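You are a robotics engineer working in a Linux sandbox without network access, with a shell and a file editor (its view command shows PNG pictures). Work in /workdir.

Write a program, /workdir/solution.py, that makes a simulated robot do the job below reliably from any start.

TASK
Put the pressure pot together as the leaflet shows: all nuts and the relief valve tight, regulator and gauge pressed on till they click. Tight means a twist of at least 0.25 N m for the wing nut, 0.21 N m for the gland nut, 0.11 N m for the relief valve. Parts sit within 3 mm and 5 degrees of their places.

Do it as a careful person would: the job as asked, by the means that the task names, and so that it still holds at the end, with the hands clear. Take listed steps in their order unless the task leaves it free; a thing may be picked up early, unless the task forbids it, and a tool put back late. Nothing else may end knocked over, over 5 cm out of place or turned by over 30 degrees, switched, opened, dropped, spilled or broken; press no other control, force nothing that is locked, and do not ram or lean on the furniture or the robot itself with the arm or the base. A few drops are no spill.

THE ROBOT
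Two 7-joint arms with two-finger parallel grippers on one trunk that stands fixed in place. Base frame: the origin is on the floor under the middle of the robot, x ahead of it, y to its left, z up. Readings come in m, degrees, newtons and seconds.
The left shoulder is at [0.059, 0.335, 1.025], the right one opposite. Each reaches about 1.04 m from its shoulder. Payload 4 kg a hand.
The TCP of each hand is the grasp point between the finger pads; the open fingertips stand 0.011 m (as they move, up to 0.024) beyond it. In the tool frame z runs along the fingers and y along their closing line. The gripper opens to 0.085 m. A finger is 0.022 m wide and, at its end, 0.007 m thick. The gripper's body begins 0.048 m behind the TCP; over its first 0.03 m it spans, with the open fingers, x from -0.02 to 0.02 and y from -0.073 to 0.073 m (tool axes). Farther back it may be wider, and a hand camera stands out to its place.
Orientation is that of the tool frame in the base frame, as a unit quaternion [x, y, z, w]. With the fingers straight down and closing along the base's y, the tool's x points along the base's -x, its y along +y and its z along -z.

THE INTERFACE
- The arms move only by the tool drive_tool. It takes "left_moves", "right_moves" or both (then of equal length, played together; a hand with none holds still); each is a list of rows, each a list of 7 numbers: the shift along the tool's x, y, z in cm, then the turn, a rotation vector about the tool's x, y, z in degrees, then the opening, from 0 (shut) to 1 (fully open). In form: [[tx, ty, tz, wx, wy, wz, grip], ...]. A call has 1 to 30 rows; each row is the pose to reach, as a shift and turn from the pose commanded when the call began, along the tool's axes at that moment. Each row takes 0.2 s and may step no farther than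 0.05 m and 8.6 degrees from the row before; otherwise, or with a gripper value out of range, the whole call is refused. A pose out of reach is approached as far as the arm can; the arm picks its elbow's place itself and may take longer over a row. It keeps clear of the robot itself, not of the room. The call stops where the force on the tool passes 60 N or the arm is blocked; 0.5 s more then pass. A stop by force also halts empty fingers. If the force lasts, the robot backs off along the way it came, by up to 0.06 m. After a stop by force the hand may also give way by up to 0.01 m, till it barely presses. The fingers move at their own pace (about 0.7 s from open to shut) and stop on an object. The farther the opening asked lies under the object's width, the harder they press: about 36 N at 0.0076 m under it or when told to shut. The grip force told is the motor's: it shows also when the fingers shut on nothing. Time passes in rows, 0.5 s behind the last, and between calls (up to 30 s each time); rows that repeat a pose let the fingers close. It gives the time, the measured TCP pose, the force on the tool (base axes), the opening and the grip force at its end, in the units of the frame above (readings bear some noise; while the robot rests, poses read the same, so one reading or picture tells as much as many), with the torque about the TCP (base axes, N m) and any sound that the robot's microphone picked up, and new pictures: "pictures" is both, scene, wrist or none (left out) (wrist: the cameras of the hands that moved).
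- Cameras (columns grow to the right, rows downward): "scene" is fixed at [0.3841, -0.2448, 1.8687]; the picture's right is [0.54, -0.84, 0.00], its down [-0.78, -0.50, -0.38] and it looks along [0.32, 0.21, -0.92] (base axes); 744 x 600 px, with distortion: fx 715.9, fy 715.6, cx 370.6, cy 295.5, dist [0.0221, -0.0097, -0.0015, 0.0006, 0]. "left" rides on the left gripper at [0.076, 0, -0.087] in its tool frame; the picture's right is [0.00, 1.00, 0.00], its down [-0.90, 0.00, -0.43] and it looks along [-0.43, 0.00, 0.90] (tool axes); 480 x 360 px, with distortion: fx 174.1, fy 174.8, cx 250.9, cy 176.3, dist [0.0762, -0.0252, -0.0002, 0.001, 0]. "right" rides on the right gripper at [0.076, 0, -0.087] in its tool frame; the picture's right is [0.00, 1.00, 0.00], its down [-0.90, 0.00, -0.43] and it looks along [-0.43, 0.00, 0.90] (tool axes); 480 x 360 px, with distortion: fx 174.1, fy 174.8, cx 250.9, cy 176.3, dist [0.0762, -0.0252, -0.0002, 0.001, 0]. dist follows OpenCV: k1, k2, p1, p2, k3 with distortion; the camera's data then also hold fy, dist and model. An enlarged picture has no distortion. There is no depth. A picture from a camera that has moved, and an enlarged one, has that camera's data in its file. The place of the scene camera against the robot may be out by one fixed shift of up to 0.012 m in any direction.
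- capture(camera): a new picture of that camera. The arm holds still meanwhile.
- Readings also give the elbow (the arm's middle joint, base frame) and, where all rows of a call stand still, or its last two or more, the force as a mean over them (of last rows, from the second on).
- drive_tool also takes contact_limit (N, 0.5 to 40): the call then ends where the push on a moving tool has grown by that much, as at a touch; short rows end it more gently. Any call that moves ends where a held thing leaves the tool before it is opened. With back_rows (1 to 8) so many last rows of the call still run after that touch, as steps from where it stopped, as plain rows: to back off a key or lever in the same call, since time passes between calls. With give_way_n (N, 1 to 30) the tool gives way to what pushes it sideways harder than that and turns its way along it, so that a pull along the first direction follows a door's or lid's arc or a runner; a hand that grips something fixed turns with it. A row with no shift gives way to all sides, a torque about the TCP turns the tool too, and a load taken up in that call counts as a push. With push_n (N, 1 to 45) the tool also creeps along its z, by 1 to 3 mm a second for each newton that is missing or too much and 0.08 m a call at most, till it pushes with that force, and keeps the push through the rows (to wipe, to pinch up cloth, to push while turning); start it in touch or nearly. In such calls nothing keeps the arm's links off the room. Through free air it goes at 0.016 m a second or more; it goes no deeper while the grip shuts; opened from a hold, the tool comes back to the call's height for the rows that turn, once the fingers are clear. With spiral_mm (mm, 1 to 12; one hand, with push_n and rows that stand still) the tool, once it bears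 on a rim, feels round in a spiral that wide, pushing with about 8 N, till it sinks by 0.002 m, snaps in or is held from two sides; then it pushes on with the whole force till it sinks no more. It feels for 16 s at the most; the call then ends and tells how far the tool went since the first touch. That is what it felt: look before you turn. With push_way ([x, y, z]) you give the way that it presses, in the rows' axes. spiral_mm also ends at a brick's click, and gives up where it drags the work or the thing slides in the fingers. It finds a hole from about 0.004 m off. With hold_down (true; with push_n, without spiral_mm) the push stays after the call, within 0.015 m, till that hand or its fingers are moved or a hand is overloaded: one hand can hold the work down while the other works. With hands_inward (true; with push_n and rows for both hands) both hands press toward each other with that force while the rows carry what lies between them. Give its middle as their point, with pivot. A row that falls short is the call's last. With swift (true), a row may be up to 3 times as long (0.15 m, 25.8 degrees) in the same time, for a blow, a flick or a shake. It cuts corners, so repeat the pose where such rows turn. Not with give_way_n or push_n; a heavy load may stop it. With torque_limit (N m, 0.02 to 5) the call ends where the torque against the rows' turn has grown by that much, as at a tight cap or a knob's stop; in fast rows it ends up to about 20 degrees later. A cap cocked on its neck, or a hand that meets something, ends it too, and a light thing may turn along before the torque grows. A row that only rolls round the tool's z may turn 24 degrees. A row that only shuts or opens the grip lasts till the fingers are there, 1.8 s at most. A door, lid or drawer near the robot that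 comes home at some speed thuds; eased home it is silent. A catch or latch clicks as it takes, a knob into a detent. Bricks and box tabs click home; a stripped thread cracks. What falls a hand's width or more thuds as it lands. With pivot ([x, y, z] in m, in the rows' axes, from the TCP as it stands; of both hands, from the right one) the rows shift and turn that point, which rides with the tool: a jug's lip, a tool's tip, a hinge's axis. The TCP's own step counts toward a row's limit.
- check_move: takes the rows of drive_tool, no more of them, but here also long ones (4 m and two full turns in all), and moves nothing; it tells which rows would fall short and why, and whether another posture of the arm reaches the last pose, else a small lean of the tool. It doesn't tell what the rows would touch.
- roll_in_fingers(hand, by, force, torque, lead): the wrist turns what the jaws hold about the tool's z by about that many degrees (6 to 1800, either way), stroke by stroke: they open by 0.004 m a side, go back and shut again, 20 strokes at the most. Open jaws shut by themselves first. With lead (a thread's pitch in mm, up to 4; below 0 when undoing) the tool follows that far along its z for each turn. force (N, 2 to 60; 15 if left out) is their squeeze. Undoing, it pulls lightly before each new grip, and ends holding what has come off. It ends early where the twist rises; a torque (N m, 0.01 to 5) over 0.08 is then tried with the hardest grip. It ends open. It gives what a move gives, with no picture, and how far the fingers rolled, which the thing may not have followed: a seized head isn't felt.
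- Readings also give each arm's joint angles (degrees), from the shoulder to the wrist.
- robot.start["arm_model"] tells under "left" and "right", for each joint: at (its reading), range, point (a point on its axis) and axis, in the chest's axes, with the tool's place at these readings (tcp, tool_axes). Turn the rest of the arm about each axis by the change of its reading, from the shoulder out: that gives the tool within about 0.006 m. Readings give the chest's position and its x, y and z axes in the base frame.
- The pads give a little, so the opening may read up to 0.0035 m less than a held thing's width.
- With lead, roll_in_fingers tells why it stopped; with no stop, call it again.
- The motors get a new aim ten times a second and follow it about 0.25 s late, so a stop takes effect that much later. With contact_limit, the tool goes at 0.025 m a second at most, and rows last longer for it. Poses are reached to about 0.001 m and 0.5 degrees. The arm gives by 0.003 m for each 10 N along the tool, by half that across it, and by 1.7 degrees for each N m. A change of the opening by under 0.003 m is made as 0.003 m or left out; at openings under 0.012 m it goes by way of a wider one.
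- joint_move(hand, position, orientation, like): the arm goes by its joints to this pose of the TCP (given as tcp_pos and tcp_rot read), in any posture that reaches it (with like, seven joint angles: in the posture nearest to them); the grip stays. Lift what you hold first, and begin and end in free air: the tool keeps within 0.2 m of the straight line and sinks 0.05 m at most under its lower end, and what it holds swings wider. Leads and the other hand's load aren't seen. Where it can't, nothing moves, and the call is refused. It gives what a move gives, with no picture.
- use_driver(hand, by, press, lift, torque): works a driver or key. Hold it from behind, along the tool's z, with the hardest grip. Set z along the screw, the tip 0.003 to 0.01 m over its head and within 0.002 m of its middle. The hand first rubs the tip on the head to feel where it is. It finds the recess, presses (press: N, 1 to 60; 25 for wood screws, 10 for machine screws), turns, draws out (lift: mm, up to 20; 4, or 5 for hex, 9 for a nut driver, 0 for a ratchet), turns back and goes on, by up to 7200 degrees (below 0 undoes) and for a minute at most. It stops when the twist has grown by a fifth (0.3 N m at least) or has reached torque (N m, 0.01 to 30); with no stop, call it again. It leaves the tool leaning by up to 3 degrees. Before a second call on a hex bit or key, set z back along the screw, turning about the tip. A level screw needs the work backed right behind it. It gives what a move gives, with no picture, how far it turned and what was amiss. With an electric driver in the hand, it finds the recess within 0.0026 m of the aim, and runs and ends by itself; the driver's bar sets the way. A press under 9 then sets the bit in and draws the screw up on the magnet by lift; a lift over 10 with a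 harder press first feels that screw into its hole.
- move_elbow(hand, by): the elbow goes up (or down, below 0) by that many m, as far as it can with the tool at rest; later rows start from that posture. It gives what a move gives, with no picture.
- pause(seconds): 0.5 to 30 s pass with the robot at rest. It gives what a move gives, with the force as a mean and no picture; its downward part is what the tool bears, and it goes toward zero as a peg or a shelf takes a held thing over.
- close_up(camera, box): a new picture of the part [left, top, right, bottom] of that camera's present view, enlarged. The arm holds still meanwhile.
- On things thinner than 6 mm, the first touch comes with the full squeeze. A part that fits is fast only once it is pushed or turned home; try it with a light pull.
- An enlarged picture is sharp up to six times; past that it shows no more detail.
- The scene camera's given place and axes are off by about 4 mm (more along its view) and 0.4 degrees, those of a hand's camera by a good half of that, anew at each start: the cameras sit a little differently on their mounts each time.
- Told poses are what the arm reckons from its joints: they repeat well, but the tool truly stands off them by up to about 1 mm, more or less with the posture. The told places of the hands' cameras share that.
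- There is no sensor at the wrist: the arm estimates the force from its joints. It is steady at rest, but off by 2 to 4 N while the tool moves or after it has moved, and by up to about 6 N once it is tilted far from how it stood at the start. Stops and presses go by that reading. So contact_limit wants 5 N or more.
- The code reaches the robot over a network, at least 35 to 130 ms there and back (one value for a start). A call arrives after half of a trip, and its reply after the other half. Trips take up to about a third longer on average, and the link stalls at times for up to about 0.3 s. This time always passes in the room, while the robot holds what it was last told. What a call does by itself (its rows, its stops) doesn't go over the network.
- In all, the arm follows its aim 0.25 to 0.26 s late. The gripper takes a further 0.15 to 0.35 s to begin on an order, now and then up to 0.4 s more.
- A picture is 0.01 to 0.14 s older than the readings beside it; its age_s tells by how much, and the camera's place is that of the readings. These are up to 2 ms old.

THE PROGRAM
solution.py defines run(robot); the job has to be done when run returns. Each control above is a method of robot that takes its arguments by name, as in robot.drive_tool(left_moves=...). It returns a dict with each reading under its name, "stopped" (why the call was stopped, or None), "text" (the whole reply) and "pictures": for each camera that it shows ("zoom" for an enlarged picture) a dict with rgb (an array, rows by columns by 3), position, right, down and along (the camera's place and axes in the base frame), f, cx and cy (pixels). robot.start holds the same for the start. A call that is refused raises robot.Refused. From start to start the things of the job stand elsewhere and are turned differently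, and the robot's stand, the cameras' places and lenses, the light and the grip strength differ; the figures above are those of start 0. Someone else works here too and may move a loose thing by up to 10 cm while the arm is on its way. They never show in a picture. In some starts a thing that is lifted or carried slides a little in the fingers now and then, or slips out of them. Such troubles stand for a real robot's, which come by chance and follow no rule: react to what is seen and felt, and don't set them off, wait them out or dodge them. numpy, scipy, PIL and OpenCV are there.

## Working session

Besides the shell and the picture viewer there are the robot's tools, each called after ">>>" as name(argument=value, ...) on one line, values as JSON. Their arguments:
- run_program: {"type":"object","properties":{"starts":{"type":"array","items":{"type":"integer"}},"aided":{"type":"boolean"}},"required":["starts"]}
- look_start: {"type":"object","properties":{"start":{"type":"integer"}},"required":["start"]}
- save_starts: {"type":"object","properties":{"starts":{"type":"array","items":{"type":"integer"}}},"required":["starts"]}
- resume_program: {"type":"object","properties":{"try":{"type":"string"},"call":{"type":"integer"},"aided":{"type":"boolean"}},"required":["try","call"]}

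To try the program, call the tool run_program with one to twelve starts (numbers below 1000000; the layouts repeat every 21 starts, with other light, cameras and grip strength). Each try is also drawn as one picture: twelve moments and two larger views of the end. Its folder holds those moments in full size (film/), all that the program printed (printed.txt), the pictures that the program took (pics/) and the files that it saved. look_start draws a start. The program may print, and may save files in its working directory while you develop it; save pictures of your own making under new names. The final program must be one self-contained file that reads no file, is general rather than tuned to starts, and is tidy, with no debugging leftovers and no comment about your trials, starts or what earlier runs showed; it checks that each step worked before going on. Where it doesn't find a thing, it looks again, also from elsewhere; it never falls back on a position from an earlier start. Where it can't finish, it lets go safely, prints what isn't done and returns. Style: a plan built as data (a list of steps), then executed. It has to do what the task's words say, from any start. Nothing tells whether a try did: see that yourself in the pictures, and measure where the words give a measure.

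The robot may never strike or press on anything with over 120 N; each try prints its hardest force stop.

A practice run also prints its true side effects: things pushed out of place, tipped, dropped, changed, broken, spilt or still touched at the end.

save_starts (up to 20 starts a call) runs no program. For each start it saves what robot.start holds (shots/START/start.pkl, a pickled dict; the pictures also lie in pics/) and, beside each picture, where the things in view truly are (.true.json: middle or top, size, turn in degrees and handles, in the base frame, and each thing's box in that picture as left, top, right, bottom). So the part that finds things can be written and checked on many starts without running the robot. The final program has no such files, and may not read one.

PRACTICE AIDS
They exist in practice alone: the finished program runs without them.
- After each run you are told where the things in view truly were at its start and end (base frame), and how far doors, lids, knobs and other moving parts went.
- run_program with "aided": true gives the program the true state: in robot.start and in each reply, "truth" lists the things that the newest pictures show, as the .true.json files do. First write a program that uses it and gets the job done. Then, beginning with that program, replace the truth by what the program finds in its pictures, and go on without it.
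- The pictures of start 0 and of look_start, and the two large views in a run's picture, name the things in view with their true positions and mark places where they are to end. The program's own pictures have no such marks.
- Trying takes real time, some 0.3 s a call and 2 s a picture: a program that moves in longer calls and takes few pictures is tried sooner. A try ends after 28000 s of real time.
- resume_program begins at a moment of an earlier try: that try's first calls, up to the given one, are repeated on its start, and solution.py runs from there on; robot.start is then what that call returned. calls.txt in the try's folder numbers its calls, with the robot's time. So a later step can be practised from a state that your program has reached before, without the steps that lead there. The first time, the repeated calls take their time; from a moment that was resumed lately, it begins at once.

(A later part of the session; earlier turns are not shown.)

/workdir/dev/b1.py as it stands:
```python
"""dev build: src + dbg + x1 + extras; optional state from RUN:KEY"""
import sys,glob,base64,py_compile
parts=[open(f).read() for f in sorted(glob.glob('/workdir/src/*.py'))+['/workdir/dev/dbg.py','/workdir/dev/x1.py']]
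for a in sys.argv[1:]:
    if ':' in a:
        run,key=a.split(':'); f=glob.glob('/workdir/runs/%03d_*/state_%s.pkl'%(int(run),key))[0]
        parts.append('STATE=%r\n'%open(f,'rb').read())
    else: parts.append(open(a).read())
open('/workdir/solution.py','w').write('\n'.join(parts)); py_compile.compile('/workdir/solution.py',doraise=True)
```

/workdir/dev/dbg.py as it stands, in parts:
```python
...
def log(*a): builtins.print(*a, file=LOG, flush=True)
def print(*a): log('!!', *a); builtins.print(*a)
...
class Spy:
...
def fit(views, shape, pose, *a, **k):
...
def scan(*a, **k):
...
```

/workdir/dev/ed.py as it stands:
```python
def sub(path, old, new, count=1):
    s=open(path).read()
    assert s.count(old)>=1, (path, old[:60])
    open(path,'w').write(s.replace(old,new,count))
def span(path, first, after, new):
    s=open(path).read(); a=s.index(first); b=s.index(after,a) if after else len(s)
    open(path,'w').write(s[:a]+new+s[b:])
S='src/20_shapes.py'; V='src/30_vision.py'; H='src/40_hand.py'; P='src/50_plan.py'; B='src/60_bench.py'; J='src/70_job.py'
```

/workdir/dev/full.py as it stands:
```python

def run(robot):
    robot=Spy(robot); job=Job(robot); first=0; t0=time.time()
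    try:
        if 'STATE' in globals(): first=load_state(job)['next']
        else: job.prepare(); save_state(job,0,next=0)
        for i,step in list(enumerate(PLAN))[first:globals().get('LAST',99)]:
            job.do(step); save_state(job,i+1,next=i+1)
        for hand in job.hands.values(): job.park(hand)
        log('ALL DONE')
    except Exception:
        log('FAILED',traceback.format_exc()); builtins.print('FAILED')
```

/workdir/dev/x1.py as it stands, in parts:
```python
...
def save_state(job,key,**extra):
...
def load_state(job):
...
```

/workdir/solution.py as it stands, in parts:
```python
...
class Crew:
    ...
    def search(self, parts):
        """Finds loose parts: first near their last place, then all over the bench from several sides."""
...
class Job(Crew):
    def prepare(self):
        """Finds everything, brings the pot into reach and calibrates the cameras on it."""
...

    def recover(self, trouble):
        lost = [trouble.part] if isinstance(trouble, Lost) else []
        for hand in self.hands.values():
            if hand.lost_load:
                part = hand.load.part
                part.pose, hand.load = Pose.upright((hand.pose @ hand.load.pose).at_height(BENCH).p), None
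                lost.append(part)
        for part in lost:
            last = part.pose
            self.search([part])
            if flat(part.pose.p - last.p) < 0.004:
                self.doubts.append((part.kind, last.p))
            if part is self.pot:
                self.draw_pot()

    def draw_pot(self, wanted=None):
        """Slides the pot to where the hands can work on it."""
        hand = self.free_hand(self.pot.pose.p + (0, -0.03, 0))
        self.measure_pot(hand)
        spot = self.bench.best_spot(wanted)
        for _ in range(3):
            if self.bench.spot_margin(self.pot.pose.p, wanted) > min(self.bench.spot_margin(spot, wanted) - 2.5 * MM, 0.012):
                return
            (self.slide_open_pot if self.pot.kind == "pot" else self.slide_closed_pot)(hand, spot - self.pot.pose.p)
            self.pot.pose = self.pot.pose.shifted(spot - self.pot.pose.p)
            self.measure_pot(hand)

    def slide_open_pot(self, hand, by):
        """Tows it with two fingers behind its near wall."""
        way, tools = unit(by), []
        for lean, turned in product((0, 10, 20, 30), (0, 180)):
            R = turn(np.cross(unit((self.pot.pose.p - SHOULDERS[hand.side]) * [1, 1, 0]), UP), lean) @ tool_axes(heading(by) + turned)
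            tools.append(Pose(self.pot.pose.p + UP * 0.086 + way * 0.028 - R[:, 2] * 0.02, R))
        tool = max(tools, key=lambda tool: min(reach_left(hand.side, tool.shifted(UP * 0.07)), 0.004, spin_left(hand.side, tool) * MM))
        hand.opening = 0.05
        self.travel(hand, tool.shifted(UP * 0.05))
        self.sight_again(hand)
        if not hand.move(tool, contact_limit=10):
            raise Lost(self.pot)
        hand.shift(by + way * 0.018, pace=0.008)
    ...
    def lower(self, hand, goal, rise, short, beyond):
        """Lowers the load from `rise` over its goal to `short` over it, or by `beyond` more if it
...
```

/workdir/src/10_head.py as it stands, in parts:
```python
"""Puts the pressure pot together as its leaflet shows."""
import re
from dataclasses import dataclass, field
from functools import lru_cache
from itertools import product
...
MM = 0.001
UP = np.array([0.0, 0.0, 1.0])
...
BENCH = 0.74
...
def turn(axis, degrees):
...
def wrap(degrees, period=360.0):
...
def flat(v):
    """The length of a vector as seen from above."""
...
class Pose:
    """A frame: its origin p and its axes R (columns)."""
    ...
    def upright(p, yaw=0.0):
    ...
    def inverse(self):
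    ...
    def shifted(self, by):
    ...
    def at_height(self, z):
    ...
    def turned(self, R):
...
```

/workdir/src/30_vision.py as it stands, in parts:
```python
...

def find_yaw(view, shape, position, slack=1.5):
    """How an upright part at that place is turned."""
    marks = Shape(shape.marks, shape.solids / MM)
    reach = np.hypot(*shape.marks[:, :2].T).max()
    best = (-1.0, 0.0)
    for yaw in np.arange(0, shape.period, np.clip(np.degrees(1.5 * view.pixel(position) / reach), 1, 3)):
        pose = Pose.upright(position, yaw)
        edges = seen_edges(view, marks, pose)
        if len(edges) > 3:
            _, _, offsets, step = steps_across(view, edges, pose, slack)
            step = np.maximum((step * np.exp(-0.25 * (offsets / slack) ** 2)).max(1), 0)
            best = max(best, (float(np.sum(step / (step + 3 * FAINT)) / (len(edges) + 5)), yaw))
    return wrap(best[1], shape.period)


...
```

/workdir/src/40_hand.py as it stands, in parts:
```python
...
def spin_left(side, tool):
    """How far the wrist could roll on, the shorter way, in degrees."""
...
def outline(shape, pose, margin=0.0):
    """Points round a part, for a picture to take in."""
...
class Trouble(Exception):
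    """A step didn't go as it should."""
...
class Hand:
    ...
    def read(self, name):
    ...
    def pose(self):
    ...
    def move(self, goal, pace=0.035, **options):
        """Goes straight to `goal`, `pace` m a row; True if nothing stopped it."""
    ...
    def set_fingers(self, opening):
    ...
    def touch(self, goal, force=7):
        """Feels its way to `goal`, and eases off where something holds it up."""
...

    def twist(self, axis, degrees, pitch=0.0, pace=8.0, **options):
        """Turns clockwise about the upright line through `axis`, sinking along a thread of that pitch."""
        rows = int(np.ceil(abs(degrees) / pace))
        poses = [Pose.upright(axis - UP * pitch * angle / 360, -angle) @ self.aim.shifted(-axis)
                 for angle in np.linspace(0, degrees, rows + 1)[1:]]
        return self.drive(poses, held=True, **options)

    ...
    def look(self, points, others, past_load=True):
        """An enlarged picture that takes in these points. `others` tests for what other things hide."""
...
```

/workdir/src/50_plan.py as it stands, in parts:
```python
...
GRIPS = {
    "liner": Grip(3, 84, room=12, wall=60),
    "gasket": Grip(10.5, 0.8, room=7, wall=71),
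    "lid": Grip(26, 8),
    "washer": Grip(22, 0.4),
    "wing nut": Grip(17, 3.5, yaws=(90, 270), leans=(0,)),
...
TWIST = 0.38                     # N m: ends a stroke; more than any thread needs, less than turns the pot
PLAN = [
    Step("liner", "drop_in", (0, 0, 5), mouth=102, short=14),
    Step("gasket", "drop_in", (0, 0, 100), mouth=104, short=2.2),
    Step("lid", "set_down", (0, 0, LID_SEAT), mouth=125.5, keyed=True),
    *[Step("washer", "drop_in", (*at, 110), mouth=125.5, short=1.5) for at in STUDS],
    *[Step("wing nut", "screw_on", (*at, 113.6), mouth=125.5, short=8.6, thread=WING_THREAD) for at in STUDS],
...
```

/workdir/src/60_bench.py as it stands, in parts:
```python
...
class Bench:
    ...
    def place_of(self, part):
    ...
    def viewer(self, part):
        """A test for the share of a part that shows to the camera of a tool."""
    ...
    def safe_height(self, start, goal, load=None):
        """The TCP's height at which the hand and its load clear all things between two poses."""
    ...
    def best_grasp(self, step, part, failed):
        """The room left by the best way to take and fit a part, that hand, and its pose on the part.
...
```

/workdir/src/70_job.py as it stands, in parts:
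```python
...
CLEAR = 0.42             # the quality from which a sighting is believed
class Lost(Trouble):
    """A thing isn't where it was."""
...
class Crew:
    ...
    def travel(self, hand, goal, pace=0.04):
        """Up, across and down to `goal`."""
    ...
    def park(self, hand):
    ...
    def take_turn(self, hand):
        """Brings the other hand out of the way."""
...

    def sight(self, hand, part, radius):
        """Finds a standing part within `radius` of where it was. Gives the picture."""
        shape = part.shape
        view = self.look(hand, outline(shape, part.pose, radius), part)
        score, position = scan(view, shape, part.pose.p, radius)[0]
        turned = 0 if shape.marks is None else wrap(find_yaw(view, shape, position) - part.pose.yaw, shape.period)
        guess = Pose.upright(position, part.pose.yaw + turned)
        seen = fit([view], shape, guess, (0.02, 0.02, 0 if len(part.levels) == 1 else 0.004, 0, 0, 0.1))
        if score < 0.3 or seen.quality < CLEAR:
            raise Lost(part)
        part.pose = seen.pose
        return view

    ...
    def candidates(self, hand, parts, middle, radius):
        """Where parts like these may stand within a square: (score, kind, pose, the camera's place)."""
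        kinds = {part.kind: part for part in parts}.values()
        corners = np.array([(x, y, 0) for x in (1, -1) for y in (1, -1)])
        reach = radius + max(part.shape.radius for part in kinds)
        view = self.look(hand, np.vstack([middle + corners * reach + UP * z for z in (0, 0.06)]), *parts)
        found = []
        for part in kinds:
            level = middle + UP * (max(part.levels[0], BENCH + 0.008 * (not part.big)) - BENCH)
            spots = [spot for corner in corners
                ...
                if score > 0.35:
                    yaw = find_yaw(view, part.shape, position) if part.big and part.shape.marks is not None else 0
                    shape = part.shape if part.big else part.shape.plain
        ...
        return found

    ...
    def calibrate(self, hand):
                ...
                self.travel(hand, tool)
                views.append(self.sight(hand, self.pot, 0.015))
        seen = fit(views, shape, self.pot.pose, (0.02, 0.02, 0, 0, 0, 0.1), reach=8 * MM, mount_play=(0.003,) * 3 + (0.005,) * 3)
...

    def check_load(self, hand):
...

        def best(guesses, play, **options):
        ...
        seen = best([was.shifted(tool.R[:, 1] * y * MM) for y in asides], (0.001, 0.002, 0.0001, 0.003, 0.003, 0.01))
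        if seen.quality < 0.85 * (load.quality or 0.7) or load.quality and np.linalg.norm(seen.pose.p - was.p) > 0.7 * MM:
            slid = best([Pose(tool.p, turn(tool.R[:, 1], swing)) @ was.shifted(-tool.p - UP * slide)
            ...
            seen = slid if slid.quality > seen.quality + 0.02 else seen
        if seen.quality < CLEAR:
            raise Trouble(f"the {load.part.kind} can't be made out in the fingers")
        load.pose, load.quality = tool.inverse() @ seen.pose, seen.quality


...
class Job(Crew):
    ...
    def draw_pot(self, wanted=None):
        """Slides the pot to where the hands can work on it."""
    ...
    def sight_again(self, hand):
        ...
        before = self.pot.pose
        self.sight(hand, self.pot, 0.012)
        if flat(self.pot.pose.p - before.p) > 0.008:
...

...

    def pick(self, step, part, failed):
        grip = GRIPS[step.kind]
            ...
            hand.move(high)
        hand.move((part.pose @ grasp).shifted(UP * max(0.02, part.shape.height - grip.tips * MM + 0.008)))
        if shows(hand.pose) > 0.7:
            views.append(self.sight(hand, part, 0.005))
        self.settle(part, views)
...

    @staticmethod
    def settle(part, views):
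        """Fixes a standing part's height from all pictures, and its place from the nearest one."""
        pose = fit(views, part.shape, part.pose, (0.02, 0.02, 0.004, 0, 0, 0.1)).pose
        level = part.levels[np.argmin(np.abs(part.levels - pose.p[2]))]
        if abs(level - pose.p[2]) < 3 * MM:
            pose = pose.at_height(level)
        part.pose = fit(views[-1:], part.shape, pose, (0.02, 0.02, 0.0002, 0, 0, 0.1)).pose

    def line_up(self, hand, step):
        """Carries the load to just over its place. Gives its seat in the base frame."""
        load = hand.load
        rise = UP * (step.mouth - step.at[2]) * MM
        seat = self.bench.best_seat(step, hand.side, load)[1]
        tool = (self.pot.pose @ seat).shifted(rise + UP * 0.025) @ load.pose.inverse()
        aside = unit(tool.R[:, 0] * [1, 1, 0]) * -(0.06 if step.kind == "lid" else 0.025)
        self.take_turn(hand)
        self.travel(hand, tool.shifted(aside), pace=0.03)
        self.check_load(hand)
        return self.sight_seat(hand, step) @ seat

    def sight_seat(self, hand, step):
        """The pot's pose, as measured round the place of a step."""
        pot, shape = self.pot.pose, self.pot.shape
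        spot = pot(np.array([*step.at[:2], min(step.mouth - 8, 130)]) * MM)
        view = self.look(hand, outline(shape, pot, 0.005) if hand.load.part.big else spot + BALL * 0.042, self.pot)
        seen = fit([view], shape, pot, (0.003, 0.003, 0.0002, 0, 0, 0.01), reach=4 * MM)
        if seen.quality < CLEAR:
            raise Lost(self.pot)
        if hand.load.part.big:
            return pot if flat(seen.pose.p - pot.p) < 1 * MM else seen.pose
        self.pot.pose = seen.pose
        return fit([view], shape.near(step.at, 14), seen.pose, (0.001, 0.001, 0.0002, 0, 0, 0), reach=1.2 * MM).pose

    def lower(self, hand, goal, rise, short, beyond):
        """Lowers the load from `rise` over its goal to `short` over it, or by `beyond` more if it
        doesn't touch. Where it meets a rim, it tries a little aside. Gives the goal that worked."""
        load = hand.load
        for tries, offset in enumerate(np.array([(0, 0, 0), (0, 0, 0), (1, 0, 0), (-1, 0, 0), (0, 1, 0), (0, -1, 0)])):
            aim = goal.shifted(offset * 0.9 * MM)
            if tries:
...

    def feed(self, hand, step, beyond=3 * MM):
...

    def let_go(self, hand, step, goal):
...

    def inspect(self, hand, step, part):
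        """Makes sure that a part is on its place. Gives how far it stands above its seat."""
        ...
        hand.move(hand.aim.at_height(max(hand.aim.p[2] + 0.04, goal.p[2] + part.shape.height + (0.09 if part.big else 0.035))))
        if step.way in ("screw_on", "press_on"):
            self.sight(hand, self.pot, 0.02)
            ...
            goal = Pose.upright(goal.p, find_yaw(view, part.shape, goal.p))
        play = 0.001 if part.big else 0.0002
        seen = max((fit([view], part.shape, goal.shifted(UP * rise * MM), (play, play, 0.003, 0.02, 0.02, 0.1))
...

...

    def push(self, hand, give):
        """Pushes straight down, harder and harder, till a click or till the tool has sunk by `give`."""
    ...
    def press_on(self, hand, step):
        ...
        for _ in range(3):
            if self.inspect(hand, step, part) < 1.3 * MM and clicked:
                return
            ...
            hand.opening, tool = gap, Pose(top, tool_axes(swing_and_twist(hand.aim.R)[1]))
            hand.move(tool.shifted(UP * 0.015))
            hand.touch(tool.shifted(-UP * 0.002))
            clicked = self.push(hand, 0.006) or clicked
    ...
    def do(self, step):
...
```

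View /tmp/a.png

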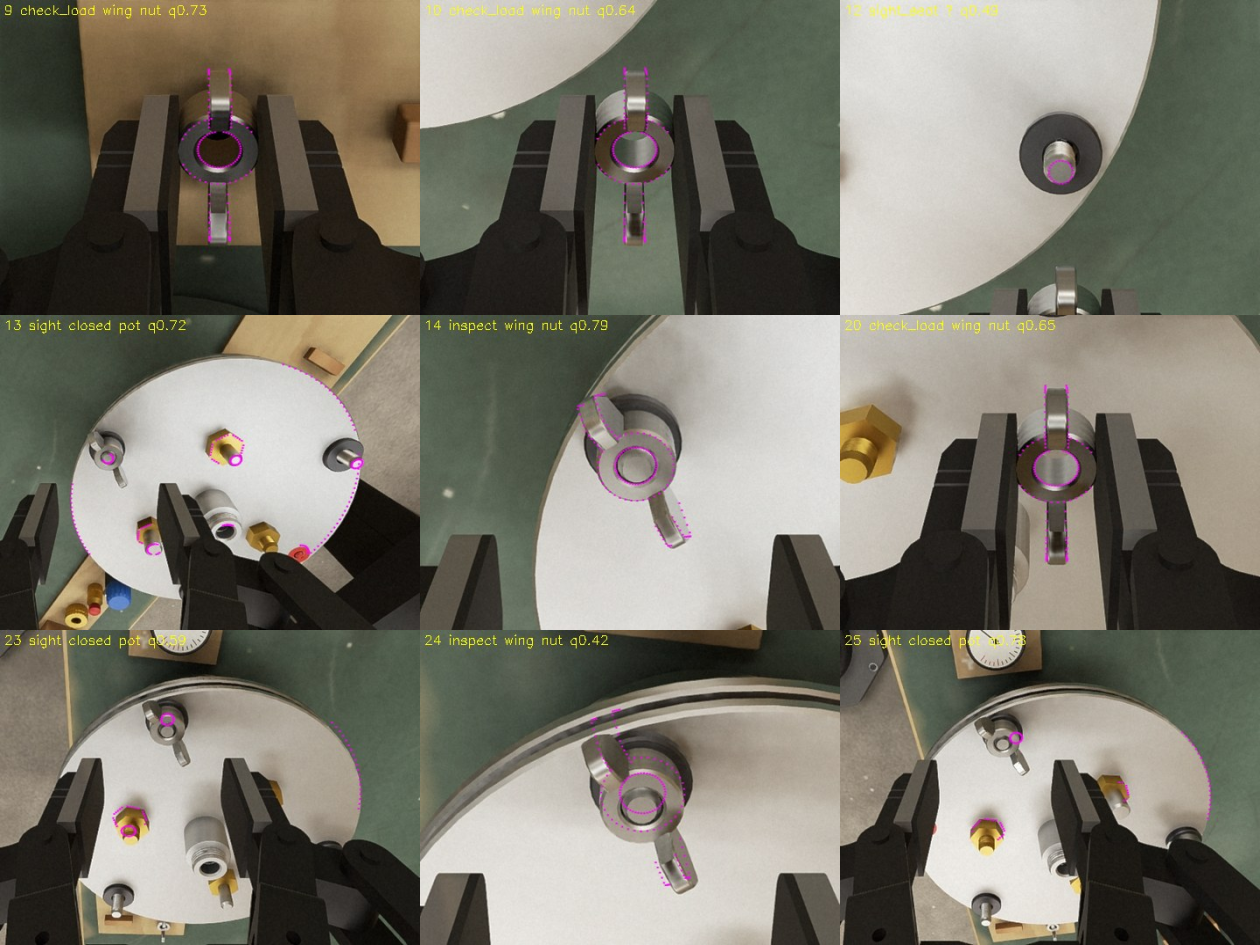

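```bash
cd /workdir; python3 - <<'EOF'
exec(open('dev/ed.py').read())
sub(V,'''def find_yaw(view, shape, position, slack=1.5):
    """How an upright part at that place is turned."""
''','''def find_yaw(view, shape, position, about=0.0, within=180.0, slack=1.5):
    """How an upright part at that place is turned."""
    if shape.marks is None:
        return about
''')
sub(V,'''    best = (-1.0, 0.0)
    for yaw in np.arange(0, shape.period, np.clip(''','''    best, within = (-1.0, about), min(within, shape.period / 2)
    for yaw in np.arange(about - within, about + within, np.clip(''')
sub(V,'    return wrap(best[1], shape.period)\n','    return best[1]\n')
span(J,'    def sight(self, hand, part, radius):','        seen = fit([view], shape, guess, (0.02','''    def sight(self, hand, part, radius, swing=180):
        """Finds a standing part within `radius` and `swing` degrees of how it stood. Gives the picture."""
        shape = part.shape
        view = self.look(hand, outline(shape, part.pose, radius), part)
        score, position = scan(view, shape, part.pose.p, radius)[0]
        guess = Pose.upright(position, find_yaw(view, shape, position, part.pose.yaw, swing))
''')
sub(J,"yaw = find_yaw(view, part.shape, position) if part.big and part.shape.marks is not None else 0","yaw = find_yaw(view, part.shape, position) if part.big else 0")
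sub(J,"views.append(self.sight(hand, self.pot, 0.015))","views.append(self.sight(hand, self.pot, 0.015, 20))")
sub(J,"self.sight(hand, self.pot, 0.012)","self.sight(hand, self.pot, 0.012, 20)")
span(J,'        if seen.quality < 0.85 * (load.quality or 0.7)','        if seen.quality < CLEAR:\n            raise Trouble(f"the {load.part.kind} can','''        if load.quality and seen.quality > 0.7 * load.quality and np.linalg.norm(seen.pose.p - was.p) < 0.6 * MM:
            return
        if load.quality or seen.quality < 0.55:
            slid = best([Pose(tool.p, turn(tool.R[:, 1], swing)) @ was.shifted(-tool.p - UP * slide)
                         for slide in (0, 0.004, 0.008) for swing in (0, 7, -7, 15, -15)],
                        (0.001, 0.001, 0.004, 0.02, 0.1, 0.02), reach=4 * MM)
            seen = slid if slid.quality > seen.quality + 0.02 else seen
''')
span(J,'    def pick(self, step, part, failed):','        hand.move((part.pose @ grasp).shifted(UP * max(0.02','''    def approach(self, step, part, failed):
        """Brings a hand over a part and looks at it. Gives the hand, its grasp on the part and the picture."""
        grip = GRIPS[step.kind]
        for _ in range(3):
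            room, side, grasp = self.bench.best_grasp(step, part, failed)
            if room < 1.5 * MM and flat(part.pose.p - self.pot.pose.p) < 0.125:
                self.draw_pot(part)
                room, side, grasp = self.bench.best_grasp(step, part, failed)
            if room < -1.5 * MM:
                break
            hand, before, shows = self.hands[side], part.pose, self.bench.viewer(part)
            self.take_turn(hand)
            hand.opening = (grip.width + 2 * grip.room) * MM
            tool = part.pose @ grasp
            high = tool.at_height(self.bench.safe_height(tool, tool))
            rolls = [high.turned(turn(high.R[:, 2], roll)) for roll in (0, 45, -45, 90, -90, 135, -135, 180)]
            vantage = max(rolls, key=lambda tool: min(shows(tool), 0.9) * (spin_left(side, tool) > 0))
            self.travel(hand, vantage)
            view = self.sight(hand, part, 0.015)
            if flat(part.pose.p - before.p) < 0.008 and abs(wrap(part.pose.yaw - before.yaw)) < 10:
                if vantage is not rolls[0]:
                    hand.move(high)
                return hand, grasp, view
        raise Lost(part)

    def pick(self, step, part, failed):
        hand, grasp, view = self.approach(step, part, failed)
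        grip, shows, views = GRIPS[step.kind], self.bench.viewer(part), [view]
        failed.append(hand.aim.R)
''')
sub(J,"views.append(self.sight(hand, part, 0.005))","views.append(self.sight(hand, part, 0.005, 15))")
span(J,'        if step.way in ("screw_on", "press_on"):','        play = 0.001 if','''        view = self.look(hand, outline(part.shape, goal, 0.015), part)
        if step.thread or step.keyed and not part.big:
            self.travel(hand, Pose(self.pot.pose.p + UP * 0.22 - hand.aim.R[:, 0] * 0.02, hand.aim.R))
            self.sight(hand, self.pot, 0.025, 30)
            goal = self.pot.pose @ Pose(np.array(step.at) * MM, part.seat.R)
        if step.thread:
            goal = Pose.upright(goal.p, find_yaw(view, part.shape, goal.p))
''')
span(J,'    @staticmethod\n    def is_tight','    def push(self','''    @staticmethod
    def is_tight(hand, thread, stopped):
        """Tries a part that may have come to its seat."""
        if not thread.winged:
            return stopped and not any(hand.twist(8, pace=2, torque_limit=TWIST) for _ in range(2))
        for _ in range(11 if stopped else 1):
            if hand.gap > hand.load.gap + 0.5 * MM:
                hand.twist(2)
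                return True
            hand.load.gap = min(hand.load.gap, hand.gap)
            if stopped:
                hand.twist(4)
        return False

    def tighten(self, hand, thread, first, height):
        """Turns the load down by `height` and on till it is tight, in strokes from the heading `first`."""
        pitch = thread.pitch * MM
        left = 360 * (height / pitch + (2 if thread.winged else 1.1))
        done = (first - hand.aim.yaw + 20) % 360 - 20
        while left > 1:
            if done > thread.stroke - 3:
                hand.set_fingers(thread.swing * MM)
                hand.twist(-thread.stroke)
                hand.set_fingers(0)
                done -= thread.stroke
                if abs(hand.gap - hand.load.gap) > 3 * MM:
                    return False
                if self.is_tight(hand, thread, False):
                    return True
            before = hand.aim.yaw
            stopped = not hand.twist(min(thread.stroke - done, left), pitch, torque_limit=TWIST)
            if self.is_tight(hand, thread, stopped):
                return True
            gone = (before - hand.aim.yaw + 20) % 360 - 20
            done, left = done + gone, left - max(gone, 5)
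        return not thread.winged

    def screw_on(self, hand, step):
        load, goal = hand.load, self.feed(hand, step)
        first, height = hand.aim.yaw, step.short * MM
        for attempt in range(3):
            tight = self.tighten(hand, step.thread, first, height)
            grasp = hand.aim
            self.let_go(hand, step, Pose(goal.p, (grasp @ load.pose).R))
            height = self.inspect(hand, step, load.part)
            if tight and height < 2 * MM:
                return
            if attempt < 2:
                goal = self.bench.place_of(load.part)
                self.travel(hand, grasp.shifted(UP * 0.03))
                hand.touch(grasp)
                hand.set_fingers(0)
                hand.load = load
        raise Trouble(f"the {step.kind} doesn't come tight")

''')
sub(J,"if self.inspect(hand, step, part) < 1.3 * MM and clicked:","if self.inspect(hand, step, part) < 2 * MM and clicked:")
sub(J,"            hand.move(tool.shifted(UP * 0.015))\n","            self.travel(hand, tool.shifted(UP * 0.015))\n")
span(H,'    def twist(self','        rows = int(np.ceil(abs(degrees)','''    def twist(self, degrees, pitch=0.0, pace=8.0, **options):
        """Turns clockwise about the load's upright axis, sinking along a thread of that pitch."""
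        axis = (self.aim @ self.load.pose).p
''')
EOF
cat > dev/t_a.py <<'EOF'

def run(robot):
    robot=Spy(robot); job=Job(robot)
    try:
        first=load_state(job)['next']
        for i,step in list(enumerate(PLAN))[first:]:
            job.do(step); save_state(job,i+1,next=i+1)
        for hand in job.hands.values(): job.park(hand)
        log('ALL DONE')
    except Exception:
        log('FAILED',traceback.format_exc()); builtins.print('FAILED')
EOF
python3 dev/b1.py dev/full.py
```

```text
(no output)
```

```bash
cd /workdir; python3 - <<'EOF'
exec(open('dev/ed.py').read())
span(J,'    def recover(self','    def draw_pot(','''    def recover(self, trouble):
        lost = [trouble.part] if isinstance(trouble, Lost) else []
        for hand in self.hands.values():
            if hand.lost_load:
                part = hand.load.part
                part.pose, hand.load = Pose.upright((hand.pose @ hand.load.pose).at_height(BENCH).p), None
                lost.append(part)
            elif hand.load and not lost:
                self.put_back(hand)
        for part in lost:
            last = part.pose
            self.search([part])
            if flat(part.pose.p - last.p) < 0.004:
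                self.doubts.append((part.kind, last.p))
            if part is self.pot:
                self.draw_pot()

    def put_back(self, hand):
        """Sets the load down where it was taken."""
        load = hand.load
        self.travel(hand, load.origin.shifted(UP * 0.06) @ load.pose.inverse())
        load.part.pose = self.lower(hand, load.origin, 0.04, 0, 3 * MM)
        hand.load = None
        hand.set_fingers(load.gap + 0.012)

    def clear_hands(self):
        """Sets down what the hands still hold, and takes them away from the work."""
        for hand in sorted(self.hands.values(), key=lambda hand: hand.aim.p[2]):
            with suppress(Trouble):
                if hand.load and not hand.lost_load:
                    self.put_back(hand)
            with suppress(Trouble):
                if hand.load and not hand.lost_load:
                    hand.touch(hand.aim.at_height(BENCH + 0.025))
                    hand.set_fingers(hand.gap + 0.012)
                hand.load = None
                self.park(hand)

''')
sub('src/10_head.py','import re\n','import re\nfrom contextlib import suppress\n')
open('src/80_run.py','w').write('''

def run(robot):
    job, undone = Job(robot), list(PLAN)
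    try:
        job.prepare()
        while undone:
            job.do(undone[0])
            undone.pop(0)
    except Trouble as trouble:
        print(f"giving up: {trouble}")
    job.clear_hands()
    print("not done: " + ", ".join(step.kind for step in undone) if undone else "the pressure pot is put together")
''')
EOF
cat > dev/full.py <<'EOF'

def run(robot):
    robot=Spy(robot); job=Job(robot); first=0
    try:
        if 'STATE' in globals(): first=load_state(job)['next']
        else: job.prepare(); save_state(job,0,next=0)
        for i,step in list(enumerate(PLAN))[first:globals().get('LAST',99)]:
            if i in globals().get('SKIP',()): continue
            job.do(step); save_state(job,i+1,next=i+1)
        log('ALL DONE')
    except Exception:
        log('FAILED',traceback.format_exc()); builtins.print('FAILED')
    job.clear_hands()
EOF
echo 'SKIP=(7,8)' > /tmp/skip.py; python3 dev/b1.py /tmp/skip.py dev/full.py; python3 -m pyflakes solution.py 2>/dev/null | head
```

```text
(no output)
```

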